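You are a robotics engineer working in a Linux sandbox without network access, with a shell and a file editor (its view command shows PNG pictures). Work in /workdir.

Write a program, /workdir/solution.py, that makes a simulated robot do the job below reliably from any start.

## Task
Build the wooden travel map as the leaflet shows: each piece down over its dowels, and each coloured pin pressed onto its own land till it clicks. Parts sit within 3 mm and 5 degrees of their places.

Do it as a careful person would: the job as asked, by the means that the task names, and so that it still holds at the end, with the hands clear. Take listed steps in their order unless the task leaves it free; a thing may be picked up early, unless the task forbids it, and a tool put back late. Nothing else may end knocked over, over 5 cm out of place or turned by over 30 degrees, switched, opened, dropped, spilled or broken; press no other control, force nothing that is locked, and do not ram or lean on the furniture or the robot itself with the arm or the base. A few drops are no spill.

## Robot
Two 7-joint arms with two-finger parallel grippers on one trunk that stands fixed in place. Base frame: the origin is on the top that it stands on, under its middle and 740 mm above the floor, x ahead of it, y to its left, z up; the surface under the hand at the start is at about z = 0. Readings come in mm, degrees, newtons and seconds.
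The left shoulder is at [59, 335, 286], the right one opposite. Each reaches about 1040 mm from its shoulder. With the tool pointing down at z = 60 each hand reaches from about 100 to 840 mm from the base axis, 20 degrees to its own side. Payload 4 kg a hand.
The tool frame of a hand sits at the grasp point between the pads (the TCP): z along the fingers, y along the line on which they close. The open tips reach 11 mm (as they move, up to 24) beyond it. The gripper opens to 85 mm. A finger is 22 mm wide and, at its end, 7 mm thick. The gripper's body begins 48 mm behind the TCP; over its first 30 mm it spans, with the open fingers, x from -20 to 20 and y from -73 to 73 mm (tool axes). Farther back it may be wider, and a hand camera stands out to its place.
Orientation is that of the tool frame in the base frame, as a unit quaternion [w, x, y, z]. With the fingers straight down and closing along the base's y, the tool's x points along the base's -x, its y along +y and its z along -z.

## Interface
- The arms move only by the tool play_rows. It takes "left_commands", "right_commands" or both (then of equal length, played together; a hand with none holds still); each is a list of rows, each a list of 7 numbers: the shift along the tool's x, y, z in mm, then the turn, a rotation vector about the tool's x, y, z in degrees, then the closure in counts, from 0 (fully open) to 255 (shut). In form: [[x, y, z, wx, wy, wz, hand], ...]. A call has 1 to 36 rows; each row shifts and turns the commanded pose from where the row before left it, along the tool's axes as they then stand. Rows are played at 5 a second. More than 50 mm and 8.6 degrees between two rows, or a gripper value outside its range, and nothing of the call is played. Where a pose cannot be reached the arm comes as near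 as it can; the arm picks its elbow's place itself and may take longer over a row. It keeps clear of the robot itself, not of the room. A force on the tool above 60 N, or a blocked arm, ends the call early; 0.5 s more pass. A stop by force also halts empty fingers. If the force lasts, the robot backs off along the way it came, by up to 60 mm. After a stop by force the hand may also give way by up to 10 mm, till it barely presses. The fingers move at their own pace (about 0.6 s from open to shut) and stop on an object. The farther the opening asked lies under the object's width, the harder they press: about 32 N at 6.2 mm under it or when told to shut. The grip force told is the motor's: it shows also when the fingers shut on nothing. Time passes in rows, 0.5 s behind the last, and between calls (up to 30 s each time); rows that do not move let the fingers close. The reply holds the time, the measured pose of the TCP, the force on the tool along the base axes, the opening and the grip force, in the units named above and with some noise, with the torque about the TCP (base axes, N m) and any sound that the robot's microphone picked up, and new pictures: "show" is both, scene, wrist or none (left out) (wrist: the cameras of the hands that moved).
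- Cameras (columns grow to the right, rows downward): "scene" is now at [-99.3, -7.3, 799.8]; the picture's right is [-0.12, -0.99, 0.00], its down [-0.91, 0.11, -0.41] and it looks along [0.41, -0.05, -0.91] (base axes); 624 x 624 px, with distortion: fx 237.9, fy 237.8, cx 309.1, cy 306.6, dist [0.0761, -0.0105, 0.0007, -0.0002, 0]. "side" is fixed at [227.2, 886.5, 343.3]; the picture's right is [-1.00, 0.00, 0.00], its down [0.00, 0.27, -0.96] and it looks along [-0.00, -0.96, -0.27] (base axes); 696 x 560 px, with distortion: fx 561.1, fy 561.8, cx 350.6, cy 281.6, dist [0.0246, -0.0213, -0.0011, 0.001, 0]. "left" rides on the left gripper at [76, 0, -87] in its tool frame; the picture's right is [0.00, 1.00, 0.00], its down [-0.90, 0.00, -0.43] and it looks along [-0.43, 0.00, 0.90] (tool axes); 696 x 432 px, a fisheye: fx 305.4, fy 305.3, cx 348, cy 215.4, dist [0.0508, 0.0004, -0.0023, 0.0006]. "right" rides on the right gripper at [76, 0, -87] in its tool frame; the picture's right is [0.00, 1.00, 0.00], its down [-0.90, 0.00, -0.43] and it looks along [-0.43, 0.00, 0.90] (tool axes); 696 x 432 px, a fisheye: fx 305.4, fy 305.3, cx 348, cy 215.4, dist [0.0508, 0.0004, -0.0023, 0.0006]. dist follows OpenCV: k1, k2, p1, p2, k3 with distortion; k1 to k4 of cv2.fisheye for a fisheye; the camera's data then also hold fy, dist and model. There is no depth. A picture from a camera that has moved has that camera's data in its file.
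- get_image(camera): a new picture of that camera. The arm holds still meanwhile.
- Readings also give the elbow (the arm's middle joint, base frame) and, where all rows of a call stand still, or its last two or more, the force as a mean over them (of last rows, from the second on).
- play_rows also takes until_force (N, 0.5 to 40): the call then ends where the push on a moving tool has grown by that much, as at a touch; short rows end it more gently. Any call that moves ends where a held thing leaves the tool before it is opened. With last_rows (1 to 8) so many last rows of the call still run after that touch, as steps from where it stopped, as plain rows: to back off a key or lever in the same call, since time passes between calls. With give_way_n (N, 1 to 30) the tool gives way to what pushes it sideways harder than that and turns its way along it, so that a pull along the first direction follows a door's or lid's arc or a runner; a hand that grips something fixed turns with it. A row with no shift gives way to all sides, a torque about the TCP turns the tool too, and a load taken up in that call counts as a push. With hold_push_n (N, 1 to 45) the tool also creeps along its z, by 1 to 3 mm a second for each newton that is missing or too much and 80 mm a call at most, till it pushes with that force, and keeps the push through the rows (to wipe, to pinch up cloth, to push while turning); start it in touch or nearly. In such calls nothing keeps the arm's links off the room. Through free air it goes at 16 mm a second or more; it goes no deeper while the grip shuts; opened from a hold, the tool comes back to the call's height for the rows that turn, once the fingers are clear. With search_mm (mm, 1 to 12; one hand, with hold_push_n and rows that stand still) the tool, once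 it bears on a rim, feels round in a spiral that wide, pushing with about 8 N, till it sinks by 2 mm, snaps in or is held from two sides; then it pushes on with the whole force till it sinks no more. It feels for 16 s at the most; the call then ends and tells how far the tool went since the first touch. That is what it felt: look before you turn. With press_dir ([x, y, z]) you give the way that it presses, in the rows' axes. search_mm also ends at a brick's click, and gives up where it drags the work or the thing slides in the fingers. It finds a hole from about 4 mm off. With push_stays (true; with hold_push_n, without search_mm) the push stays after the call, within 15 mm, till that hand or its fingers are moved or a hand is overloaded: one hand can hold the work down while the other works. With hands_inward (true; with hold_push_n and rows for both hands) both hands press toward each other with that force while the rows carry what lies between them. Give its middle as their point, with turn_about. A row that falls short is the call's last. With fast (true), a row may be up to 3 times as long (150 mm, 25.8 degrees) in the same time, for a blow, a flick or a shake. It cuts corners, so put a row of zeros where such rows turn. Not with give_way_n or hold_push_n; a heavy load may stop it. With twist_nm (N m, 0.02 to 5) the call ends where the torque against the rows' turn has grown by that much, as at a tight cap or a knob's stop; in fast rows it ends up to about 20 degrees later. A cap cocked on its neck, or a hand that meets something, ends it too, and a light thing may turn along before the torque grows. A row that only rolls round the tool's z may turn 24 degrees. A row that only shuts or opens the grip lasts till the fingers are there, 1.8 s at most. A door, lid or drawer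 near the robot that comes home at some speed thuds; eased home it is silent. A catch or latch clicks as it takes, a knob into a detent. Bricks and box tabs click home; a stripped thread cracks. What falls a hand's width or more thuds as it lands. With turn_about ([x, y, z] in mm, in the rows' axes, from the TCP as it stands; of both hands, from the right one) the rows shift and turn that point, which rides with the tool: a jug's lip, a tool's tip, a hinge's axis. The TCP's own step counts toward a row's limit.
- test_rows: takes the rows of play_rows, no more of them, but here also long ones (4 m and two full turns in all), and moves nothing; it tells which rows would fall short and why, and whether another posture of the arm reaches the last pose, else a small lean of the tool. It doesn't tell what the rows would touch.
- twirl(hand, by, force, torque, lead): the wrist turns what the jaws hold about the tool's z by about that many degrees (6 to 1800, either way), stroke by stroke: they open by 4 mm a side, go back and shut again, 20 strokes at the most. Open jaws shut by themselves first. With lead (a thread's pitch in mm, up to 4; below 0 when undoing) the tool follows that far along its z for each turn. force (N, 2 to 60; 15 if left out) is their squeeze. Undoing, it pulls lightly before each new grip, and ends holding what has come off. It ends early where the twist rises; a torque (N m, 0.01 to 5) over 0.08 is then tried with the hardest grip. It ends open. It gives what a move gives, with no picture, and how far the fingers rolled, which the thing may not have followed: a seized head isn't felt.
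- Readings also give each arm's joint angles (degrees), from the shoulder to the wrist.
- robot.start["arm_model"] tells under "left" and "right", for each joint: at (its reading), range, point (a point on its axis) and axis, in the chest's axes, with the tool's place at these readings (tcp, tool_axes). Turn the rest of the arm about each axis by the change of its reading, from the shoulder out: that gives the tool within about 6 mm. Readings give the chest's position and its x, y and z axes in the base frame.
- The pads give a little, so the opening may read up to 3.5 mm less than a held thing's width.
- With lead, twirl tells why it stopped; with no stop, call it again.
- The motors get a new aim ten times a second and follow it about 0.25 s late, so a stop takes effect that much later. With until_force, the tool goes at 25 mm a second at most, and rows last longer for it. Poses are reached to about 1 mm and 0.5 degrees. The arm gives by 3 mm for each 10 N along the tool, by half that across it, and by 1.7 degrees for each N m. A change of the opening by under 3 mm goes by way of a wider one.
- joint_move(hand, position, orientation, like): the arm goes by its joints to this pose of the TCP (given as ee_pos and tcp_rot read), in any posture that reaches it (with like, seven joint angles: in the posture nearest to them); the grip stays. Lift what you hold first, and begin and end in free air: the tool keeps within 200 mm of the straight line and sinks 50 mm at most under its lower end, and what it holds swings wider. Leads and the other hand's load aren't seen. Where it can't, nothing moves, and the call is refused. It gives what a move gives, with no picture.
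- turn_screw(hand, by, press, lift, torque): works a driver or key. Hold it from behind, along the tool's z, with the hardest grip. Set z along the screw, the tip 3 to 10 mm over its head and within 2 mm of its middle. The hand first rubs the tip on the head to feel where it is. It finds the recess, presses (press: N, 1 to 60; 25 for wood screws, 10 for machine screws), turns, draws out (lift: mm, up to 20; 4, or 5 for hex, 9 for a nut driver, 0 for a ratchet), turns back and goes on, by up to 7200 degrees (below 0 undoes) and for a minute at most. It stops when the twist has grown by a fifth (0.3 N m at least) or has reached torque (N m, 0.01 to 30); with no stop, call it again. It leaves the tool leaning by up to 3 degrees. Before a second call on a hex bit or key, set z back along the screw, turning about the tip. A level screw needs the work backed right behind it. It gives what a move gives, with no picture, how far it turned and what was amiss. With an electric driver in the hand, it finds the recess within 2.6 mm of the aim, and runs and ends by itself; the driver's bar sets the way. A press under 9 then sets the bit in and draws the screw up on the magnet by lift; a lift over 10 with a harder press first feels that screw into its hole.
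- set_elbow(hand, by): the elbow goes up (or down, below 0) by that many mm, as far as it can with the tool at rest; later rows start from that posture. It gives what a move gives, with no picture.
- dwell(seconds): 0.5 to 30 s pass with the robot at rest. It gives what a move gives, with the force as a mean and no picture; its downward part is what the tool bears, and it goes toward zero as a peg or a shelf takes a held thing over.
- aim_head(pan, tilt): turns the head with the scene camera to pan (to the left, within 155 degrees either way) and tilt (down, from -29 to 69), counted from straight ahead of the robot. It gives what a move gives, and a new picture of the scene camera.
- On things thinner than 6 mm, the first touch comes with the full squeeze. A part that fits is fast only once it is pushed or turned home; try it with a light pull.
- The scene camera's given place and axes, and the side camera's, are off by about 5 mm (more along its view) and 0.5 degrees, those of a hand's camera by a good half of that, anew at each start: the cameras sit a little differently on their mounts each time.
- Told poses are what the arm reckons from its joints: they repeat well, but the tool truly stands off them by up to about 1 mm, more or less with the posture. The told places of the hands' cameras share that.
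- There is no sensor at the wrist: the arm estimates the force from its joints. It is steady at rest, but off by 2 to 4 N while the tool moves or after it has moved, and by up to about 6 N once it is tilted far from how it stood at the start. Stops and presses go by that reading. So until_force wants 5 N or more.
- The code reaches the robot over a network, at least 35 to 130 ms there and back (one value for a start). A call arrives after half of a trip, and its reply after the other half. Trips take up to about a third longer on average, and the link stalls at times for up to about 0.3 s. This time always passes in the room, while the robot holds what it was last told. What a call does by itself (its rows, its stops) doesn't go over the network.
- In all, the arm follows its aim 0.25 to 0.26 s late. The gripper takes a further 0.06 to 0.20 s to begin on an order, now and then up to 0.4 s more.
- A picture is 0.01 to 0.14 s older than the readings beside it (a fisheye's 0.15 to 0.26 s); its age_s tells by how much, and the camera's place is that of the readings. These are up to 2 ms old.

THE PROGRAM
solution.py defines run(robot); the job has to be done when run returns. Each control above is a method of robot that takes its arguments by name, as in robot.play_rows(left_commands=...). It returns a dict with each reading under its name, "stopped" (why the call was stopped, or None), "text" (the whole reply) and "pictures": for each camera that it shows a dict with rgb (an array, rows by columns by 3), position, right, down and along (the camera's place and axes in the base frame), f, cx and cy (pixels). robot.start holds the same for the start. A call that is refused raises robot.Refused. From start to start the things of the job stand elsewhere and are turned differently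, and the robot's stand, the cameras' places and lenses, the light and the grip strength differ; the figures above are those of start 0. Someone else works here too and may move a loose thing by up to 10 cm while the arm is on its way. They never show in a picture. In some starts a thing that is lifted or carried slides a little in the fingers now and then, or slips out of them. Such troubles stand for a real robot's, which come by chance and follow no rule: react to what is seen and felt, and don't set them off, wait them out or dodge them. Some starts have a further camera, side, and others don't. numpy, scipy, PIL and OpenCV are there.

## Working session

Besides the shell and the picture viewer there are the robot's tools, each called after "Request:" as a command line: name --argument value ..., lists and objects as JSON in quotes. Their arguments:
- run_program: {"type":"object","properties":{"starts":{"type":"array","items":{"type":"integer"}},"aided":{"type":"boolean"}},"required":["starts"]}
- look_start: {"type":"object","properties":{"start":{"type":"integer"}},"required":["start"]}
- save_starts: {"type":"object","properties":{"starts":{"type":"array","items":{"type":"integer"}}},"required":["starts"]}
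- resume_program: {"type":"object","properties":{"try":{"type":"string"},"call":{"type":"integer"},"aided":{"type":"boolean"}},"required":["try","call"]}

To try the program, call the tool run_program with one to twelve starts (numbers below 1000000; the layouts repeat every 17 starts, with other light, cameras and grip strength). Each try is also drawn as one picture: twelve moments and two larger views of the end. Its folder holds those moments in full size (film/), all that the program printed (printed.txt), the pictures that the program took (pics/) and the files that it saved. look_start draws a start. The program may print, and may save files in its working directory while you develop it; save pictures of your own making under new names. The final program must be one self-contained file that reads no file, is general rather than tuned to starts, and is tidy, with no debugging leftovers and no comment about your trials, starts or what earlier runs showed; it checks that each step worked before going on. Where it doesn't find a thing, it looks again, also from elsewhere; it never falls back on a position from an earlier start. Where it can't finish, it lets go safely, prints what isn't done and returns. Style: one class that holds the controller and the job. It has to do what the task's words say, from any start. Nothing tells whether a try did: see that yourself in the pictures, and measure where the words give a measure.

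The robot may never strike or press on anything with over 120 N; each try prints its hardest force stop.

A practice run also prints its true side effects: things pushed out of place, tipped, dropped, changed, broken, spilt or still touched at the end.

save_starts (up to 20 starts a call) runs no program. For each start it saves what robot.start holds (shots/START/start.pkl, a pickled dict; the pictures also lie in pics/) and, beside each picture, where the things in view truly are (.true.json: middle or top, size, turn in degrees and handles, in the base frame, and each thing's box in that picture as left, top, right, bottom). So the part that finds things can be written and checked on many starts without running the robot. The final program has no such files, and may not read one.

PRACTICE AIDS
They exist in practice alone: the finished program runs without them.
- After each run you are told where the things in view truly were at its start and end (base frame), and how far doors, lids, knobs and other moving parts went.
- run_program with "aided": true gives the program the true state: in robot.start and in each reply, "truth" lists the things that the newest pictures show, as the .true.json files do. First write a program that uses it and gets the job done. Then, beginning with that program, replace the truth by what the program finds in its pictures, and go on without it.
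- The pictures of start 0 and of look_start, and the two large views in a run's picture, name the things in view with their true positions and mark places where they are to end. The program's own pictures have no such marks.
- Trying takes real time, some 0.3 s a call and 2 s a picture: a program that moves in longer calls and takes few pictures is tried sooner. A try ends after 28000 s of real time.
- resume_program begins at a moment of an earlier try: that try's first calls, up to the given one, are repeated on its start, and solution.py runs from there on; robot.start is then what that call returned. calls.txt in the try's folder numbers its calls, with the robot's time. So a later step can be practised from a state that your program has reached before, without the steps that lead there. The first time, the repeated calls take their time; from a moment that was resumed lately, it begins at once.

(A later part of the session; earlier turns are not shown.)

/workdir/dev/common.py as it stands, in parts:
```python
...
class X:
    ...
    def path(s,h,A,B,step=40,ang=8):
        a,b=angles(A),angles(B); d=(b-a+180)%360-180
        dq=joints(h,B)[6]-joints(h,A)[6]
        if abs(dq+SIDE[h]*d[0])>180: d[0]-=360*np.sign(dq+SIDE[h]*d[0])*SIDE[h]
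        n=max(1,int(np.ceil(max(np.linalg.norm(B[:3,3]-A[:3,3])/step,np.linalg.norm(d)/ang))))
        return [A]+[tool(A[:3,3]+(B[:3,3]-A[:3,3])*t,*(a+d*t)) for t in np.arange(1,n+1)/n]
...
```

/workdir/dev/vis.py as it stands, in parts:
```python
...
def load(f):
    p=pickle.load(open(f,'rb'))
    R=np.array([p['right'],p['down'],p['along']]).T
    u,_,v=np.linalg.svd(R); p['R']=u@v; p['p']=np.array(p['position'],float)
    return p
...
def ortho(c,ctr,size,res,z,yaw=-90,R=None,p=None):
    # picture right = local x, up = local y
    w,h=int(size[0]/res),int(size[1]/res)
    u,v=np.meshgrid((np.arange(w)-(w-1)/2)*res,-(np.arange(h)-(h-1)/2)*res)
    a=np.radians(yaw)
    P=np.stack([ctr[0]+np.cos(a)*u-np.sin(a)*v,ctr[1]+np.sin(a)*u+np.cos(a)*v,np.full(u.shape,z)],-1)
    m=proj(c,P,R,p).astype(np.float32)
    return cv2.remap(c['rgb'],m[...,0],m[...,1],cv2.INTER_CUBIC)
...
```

View /workdir/tmp/m.png

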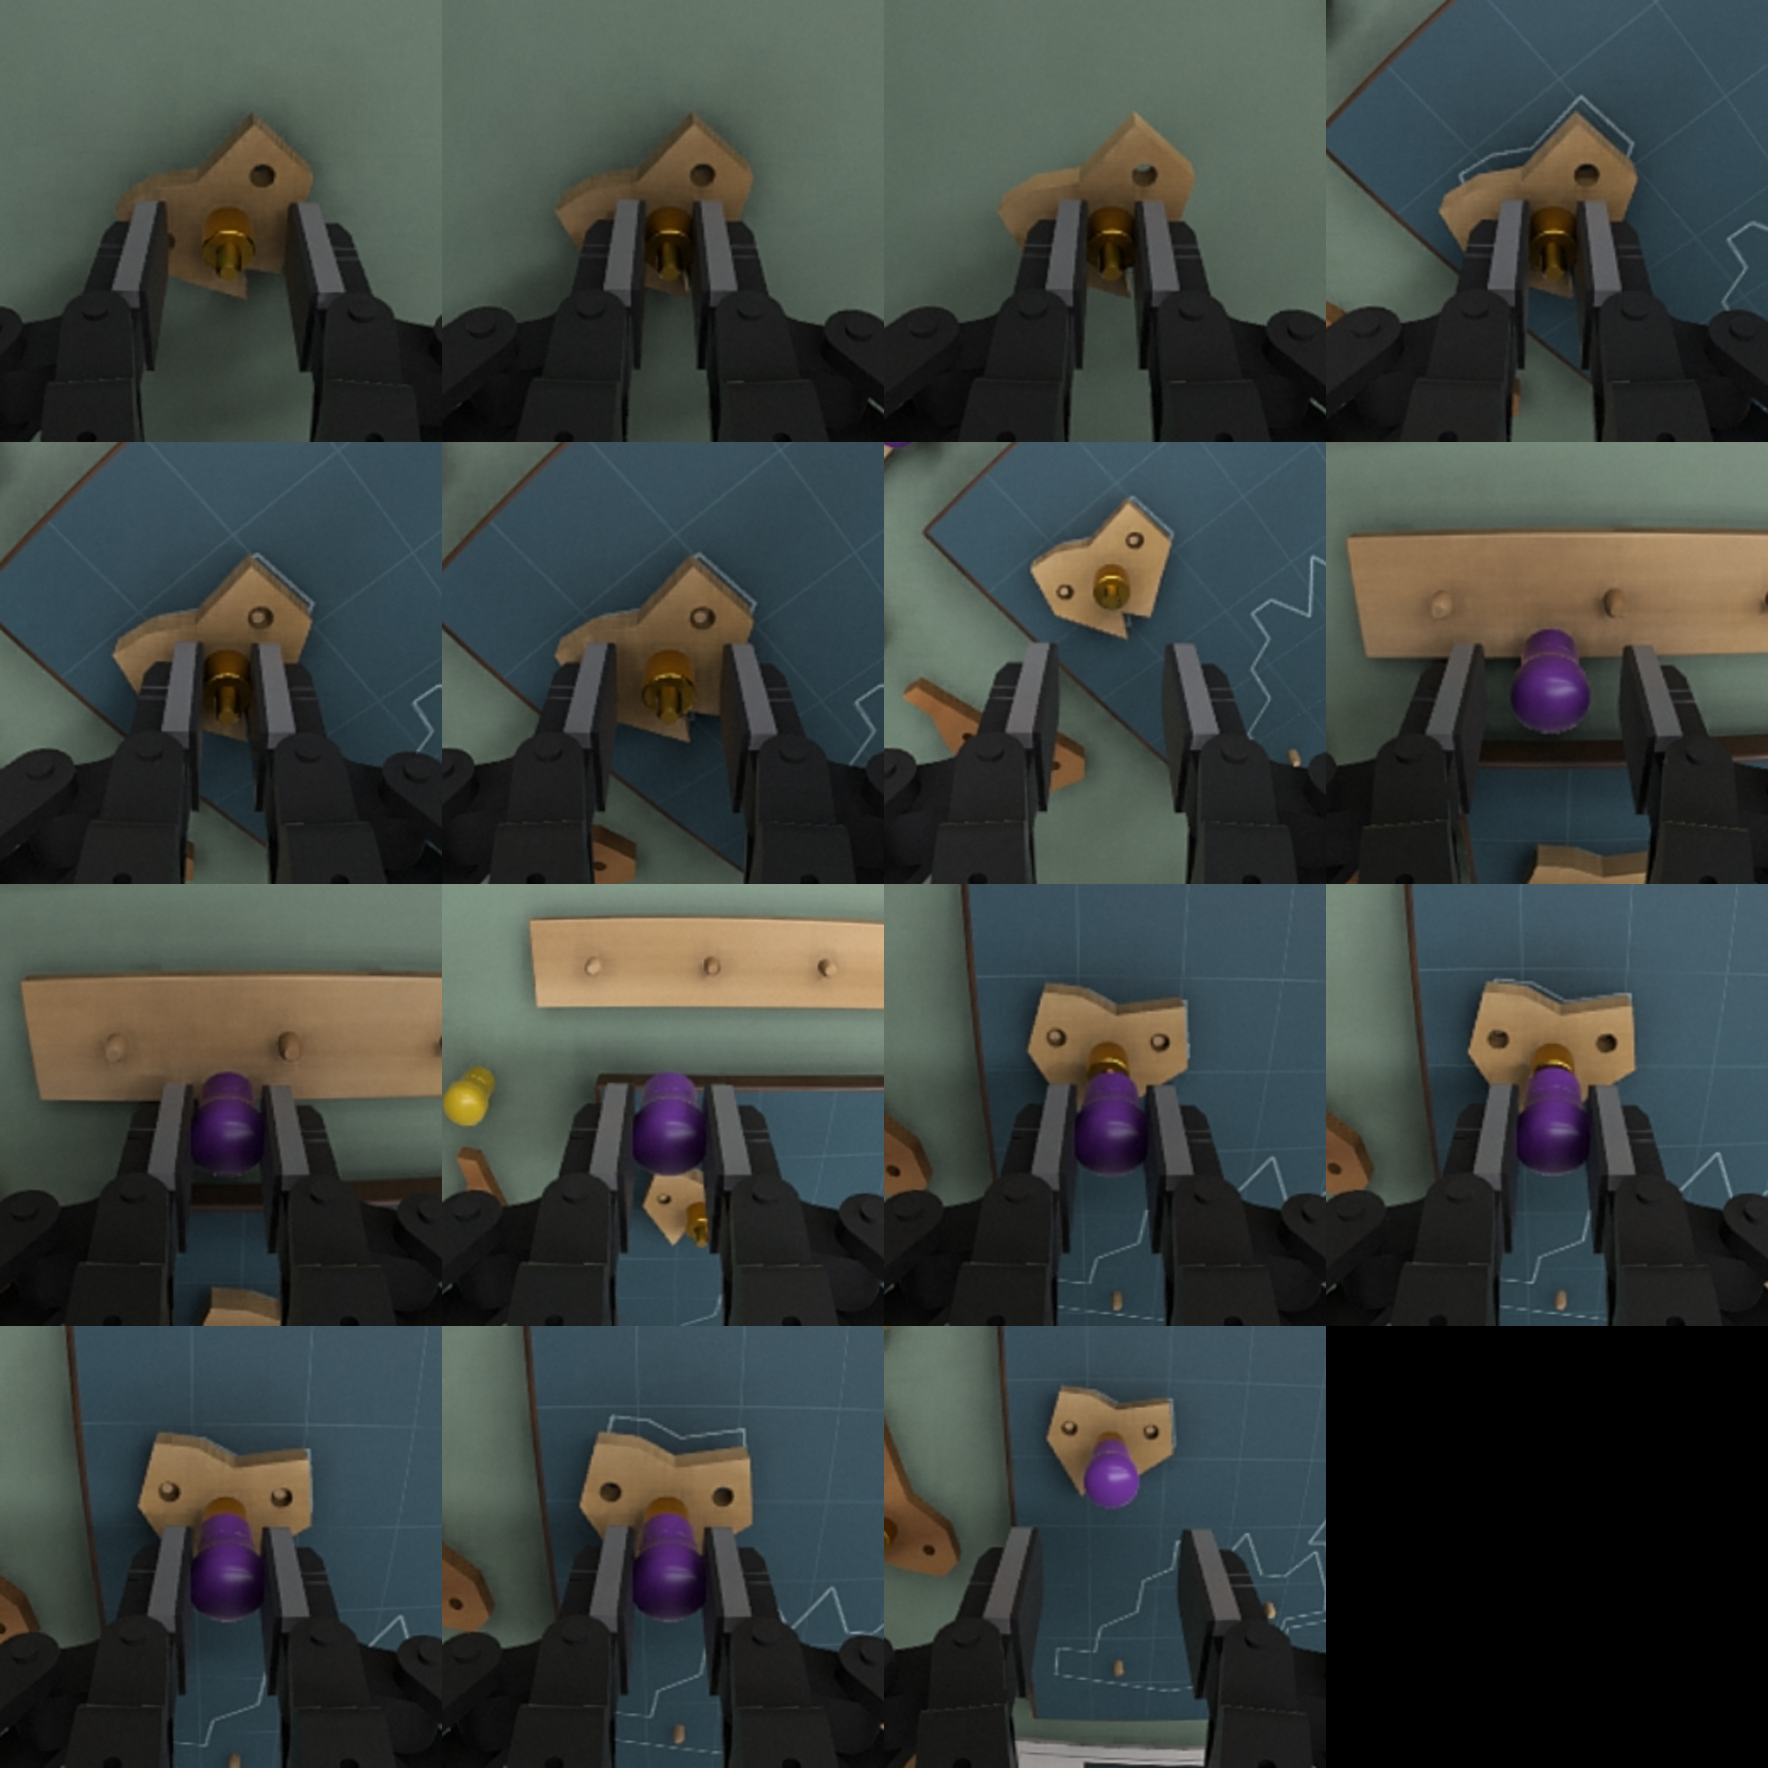

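View /workdir/start0/pics/000_scene.png

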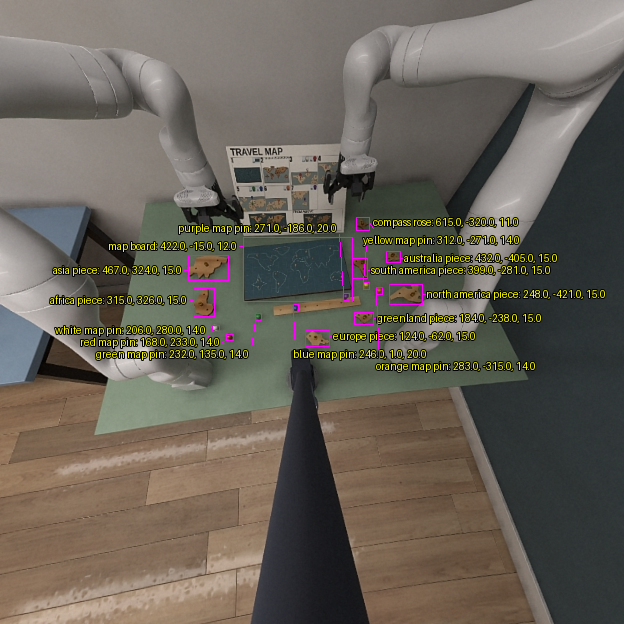

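```bash
cd /workdir; python3 -c "
import pickle, numpy as np, cv2, json
np.set_printoptions(precision=2,suppress=True,linewidth=170)
d=pickle.load(open('shots/0/start.pkl','rb'))
print(d.keys())
for h in ('left','right'):
    m=d['arm_model'][h]
    print(h,[j['range'] for j in m['joints']] if 'joints' in m else m)
P=pickle.load(open('dev/pieces2.pkl','rb'))
for n,p in P.items(): print(n,'H',p['H'].ravel(),'K',p['K'],'holes',p['holes'].ravel())
print(P['co']['V']-P['co']['K'])
ims=[]
for s in range(17):
    d=pickle.load(open(f'shots/{s}/start.pkl','rb')); ims.append(cv2.resize(d['pictures']['scene']['rgb'][40:460],(468,315),interpolation=cv2.INTER_AREA))
    print(s,d['head pan, tilt'] if 'head pan, tilt' in d else [k for k in d if 'head' in k],d['left_ee_pos'],d['right_ee_pos'])
ims+=[ims[0]*0]*3
cv2.imwrite('tmp/m.png',np.vstack([np.hstack(ims[i:i+4]) for i in range(0,20,4)])[...,::-1])
"; grep -h -A3 -i "test" runs/00[234]_start0/printed.txt | cut -c1-400 | head -20
```

```text
dict_keys(['stopped', 'text', 'time', 'left_ee_pos', 'left_tcp_rot', 'left_wrist_force', 'left_wrist_torque', 'left_opening', 'left_grip_force', 'left_joint angles', 'left_elbow', 'right_ee_pos', 'right_tcp_rot', 'right_wrist_force', 'right_wrist_torque', 'right_opening', 'right_grip_force', 'right_joint angles', 'right_elbow', 'chest position', 'chest axes', 'head pan, tilt', 'pictures', 'arm_model'])
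left {'at': [-9.64, 18.28, -40.87, 99.13, 12.89, 67.35, 145.2], 'range': [[-175.0, 175.0], [-126.0, 126.0], [-175.0, 175.0], [2.0, 145.0], [-175.0, 175.0], [-117.0, 117.0], [-175.0, 175.0]], 'point': [[60.0, 330.0, -128.3], [59.1, 335.3, 0.0], [123.1, 352.6, 199.8], [185.0, 358.3, 400.9], [339.9, 243.1, 322.0], [420.1, 187.1, 281.2], [420.1, 187.0, 113.8]], 'axis': [[0.0, 0.0, -1.0], [-0.1674, 0.9859, 0.0], [0.3092, 0.0525, 0.9496], [0.486, 0.8495, -0.2052], [0.7581, -0.5266, -0.3847], [0.5708, 0.8211, 0.0007], [0.0007, 0.0003, -1.0]], 'slides': [False, False, False, False, False, False, False], 'tcp': [420.3, 187.1, -28.3], 'tool_axes': [[-1.0, 0.0, -0.0007], [0.0, 1.0, 0.0003], [0.0007, 0.0003, -1.0]]}
right {'at': [-14.03, 33.18, -50.29, 86.1, 26.18, 73.03, 140.62], 'range': [[-175.0, 175.0], [-126.0, 126.0], [-175.0, 175.0], [2.0, 145.0], [-175.0, 175.0], [-117.0, 117.0], [-175.0, 175.0]], 'point': [[60.0, -330.0, -128.3], [58.7, -335.2, 0.0], [168.8, -369.3, 176.1], [277.5, -392.3, 354.9], [428.7, -260.9, 296.7], [507.0, -196.6, 265.8], [507.0, -196.6, 98.4]], 'axis': [[0.0, 0.0, 1.0], [0.2424, 0.9702, 0.0], [-0.5309, 0.1326, -0.837], [-0.4698, 0.7759, 0.421], [-0.7398, -0.6063, 0.2918], [-0.6341, 0.7732, -0.0011], [-0.0008, 0.0009, 1.0]], 'slides': [False, False, False, False, False, False, False], 'tcp': [507.1, -196.7, -43.7], 'tool_axes': [[-1.0, 0.0004, -0.0008], [0.0004, 1.0, -0.0009], [0.0008, -0.0009, -1.0]]}
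na H [-144.     68.9   -90.83   40.36] K [-114.01   37.33] holes [0.36 0.18 3.01 0.27 0.02 3.05]
gr H [-63.3   95.87 -27.61  94.36] K [-44.96  83.65] holes [0.18 0.23 3.01 0.21 0.07 3.03]
eu H [11.54 48.53 51.69 65.84] K [33.36 58.72] holes [0.1  0.11 3.04 0.3  0.1  3.06]
as H [ 73.6   29.79 149.43  68.78] K [112.7   44.95] holes [0.01 0.04 2.92 0.18 0.17 2.95]
af H [  2.37   5.79  31.13 -52.7 ] K [ 27.75 -10.1 ] holes [ 0.1   0.06  2.94  0.01 -0.03  2.96]
sa H [-77.01 -24.26 -70.12 -67.77] K [-60.72 -42.24] holes [ 0.07  0.06  3.09  0.17 -0.06  3.05]
au H [139.12 -66.14 171.18 -67.57] K [155.   -60.15] holes [-0.07  0.06  3.07  0.2  -0.06  3.08]
co H [-145.02  -45.82 -145.03  -72.76] K [-144.76  -60.24] holes [0.31 0.24 3.07 0.35 0.03 3.06]
[[  0.03  42.  ]
 [  9.14   9.31]
 [ 28.05   0.09]
 [  9.24  -9.07]
 [ -0.03 -28.01]
 [ -9.08  -9.32]
 [-27.91   0.01]
 [ -9.11   9.25]]
0 [-6.9, 65.8] [420.3, 187.1, 257.5] [507.0, -196.8, 242.2]
1 [8.0, 65.6] [441.1, 130.0, 336.5] [497.4, -219.9, 306.9]
2 [1.7, 67.5] [448.8, 101.5, 248.8] [439.4, -319.9, 294.9]
3 [-4.1, 58.8] [446.0, 110.0, 299.0] [438.5, -320.9, 308.1]
4 [5.2, 64.8] [509.8, 380.5, 270.1] [455.0, -63.7, 273.8]
5 [15.0, 63.4] [453.3, 299.2, 252.0] [453.0, -79.9, 324.1]
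6 [4.3, 63.8] [519.7, 363.5, 280.7] [376.0, -5.3, 240.0]
7 [6.4, 60.8] [522.7, 345.3, 289.9] [445.6, -111.2, 275.3]
8 [10.2, 68.1] [464.9, 283.1, 277.3] [372.2, -48.8, 288.4]
9 [-14.0, 66.2] [375.8, 12.0, 274.9] [452.6, -433.0, 288.7]
10 [-0.6, 60.3] [411.7, 205.5, 338.4] [434.0, -151.7, 251.5]
11 [9.3, 60.7] [453.6, 299.0, 319.2] [448.2, -103.8, 323.6]
12 [5.8, 65.9] [446.5, 112.2, 284.5] [372.8, -269.0, 332.4]
13 [11.3, 62.8] [445.2, 312.7, 333.5] [375.5, -26.4, 299.7]
14 [9.1, 65.5] [492.3, 388.5, 243.9] [363.7, -97.1, 338.5]
15 [-14.8, 59.8] [588.0, 11.7, 245.4] [484.8, -388.4, 334.0]
16 [7.6, 68.8] [477.3, 260.1, 273.2] [442.6, -125.1, 322.9]
```

View /workdir/tmp/m.png

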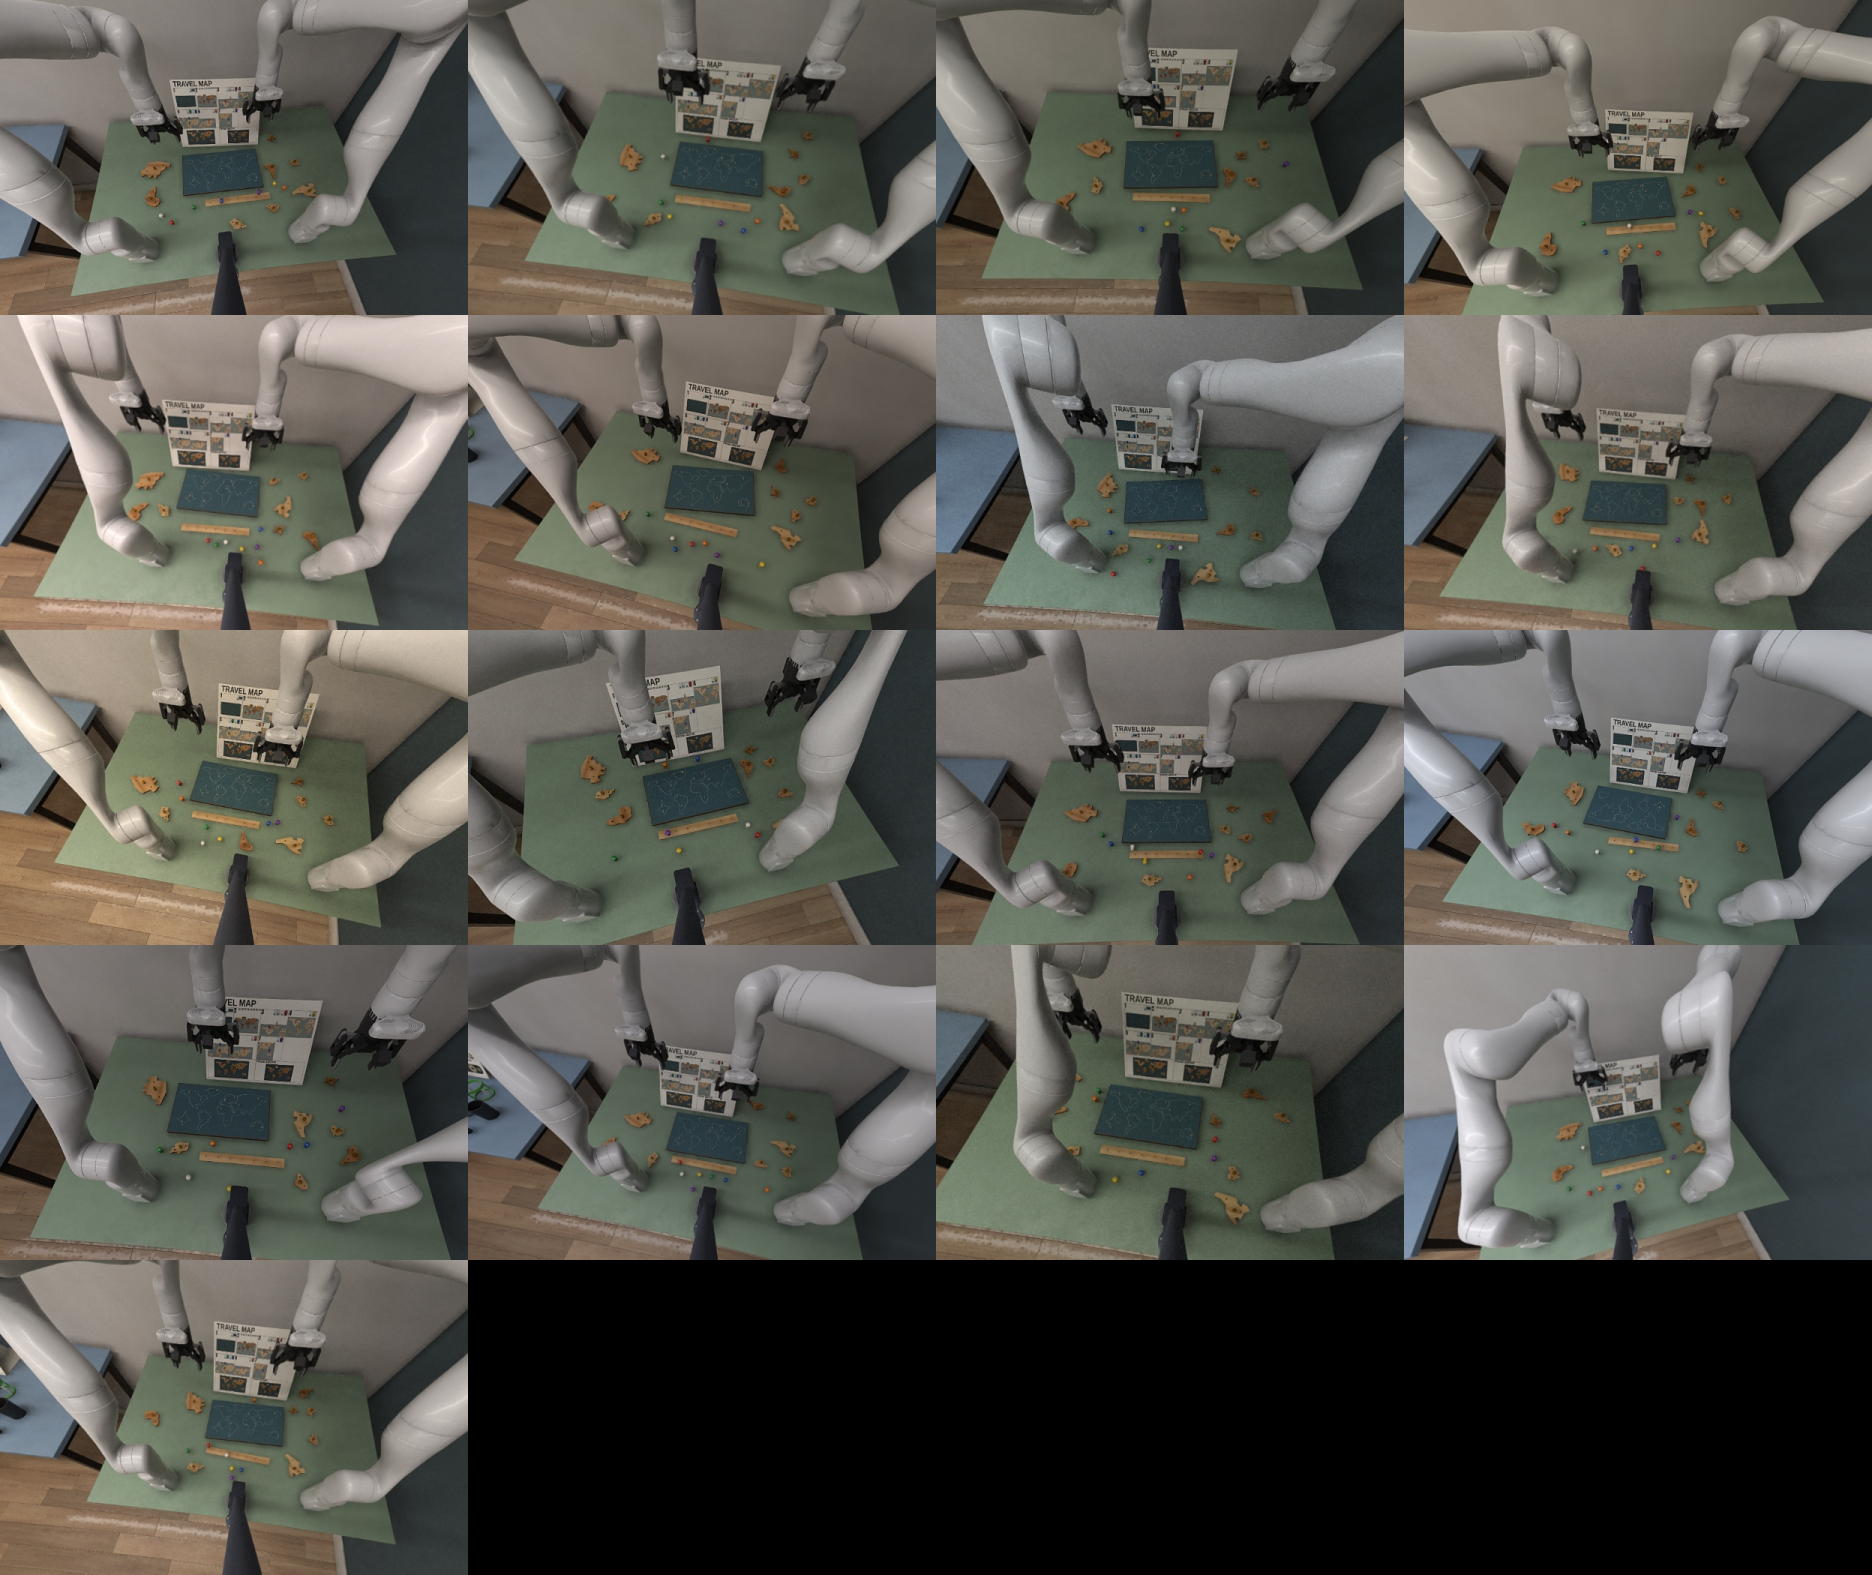

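```bash
cd /workdir; cat > dev/table.py <<'E'
import pickle, numpy as np
np.set_printoptions(precision=3,suppress=True,linewidth=170)
P=pickle.load(open('dev/pieces2.pkl','rb'))
sh=np.mean([p['holes'][:,:2] for p in P.values()],axis=(0,1)); print(sh)
V=np.vstack([p['V'] for p in P.values()])-sh; R=np.vstack([p['print'] for p in P.values()])
for a in (0,1):
    k=np.polyfit(V[:,a],R[:,a],1); print(k,np.std(np.polyval(k,V[:,a])-R[:,a]),abs(np.polyval(k,V[:,a])-R[:,a]).max())
for n,p in P.items():
    v=p['V']-sh; print(n,(v-p['print']*(400/394.3,240/235.9)).mean(0),(v-p['print']*(400/394.3,240/235.9)).std(0))
H=np.vstack([p['H'] for p in P.values()]); print(H.ravel())
print((R*(400/394.3,240/235.9))[:26].ravel())
E
python3 dev/table.py; python3 - <<'E'
import sys; sys.path.insert(0,'/workdir/dev')
from vis import *
np.set_printoptions(precision=0,suppress=True)
tiles=[]
for s in (0,3,9,12,13,15):
    d=pickle.load(open(f'/workdir/shots/{s}/start.pkl','rb')); c=d['pictures']['scene']
    c['R']=np.array([c['right'],c['down'],c['along']]).T; c['p']=np.array(c['position'])
    a=ortho(c,(300,0),(2000,1400),4,0); b=ortho(c,(-100,-900),(1000,1400),4,-740)
    for v in range(-1000,1001,200): cv2.line(a,(250+v//4,0),(250+v//4,8),(255,255,0))
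    for x in (0,700,800): cv2.line(a,(0,175-(x-300)//4),(500,175-(x-300)//4),(255,0,0))
    cv2.line(b,(125,0),(125,350),(255,0,0))
    tiles.append(np.hstack([a,b]))
cv2.imwrite('/workdir/tmp/m.png',np.vstack([np.hstack(tiles[i:i+2]) for i in (0,2,4)])[...,::-1])
E
```

```text
[0.172 0.076]
[0.986 0.166] 0.1402644587373577 0.43921809555375546
[0.982 0.114] 0.15386148510798786 0.4417868048800244
na [-0.193 -0.096] [0.127 0.111]
gr [-0.244 -0.122] [0.175 0.196]
eu [-0.188 -0.087] [0.134 0.115]
as [-0.127 -0.112] [0.156 0.153]
af [-0.164 -0.119] [0.119 0.137]
sa [-0.2  -0.17] [0.107 0.187]
au [-0.11  -0.099] [0.125 0.195]
co [-0.135 -0.097] [0.158 0.216]
[-143.997   68.897  -90.826   40.362  -63.299   95.868  -27.615   94.36    11.54    48.534   51.694   65.844   73.602   29.788  149.431   68.782    2.368    5.787
   31.128  -52.696  -77.014  -24.265  -70.117  -67.768  139.119  -66.139  171.181  -67.57  -145.023  -45.818 -145.026  -72.762]
[-181.536   83.067 -110.194   81.353 -105.593   64.456  -91.82    55.298  -87.332   69.07   -73.239   64.517  -62.952   52.498  -80.025   39.109  -89.318   16.454
  -96.479   20.924 -107.835   16.355  -97.345    1.335 -102.027   -4.727 -118.509    4.536 -139.077   31.316 -143.664   52.554 -161.837   64.694 -187.223   69.316
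  -79.986   94.696  -64.431  103.621  -29.489  104.777  -13.718   97.554  -20.313   81.39   -47.03    62.961  -58.558   73.437  -63.082   85.722]
```

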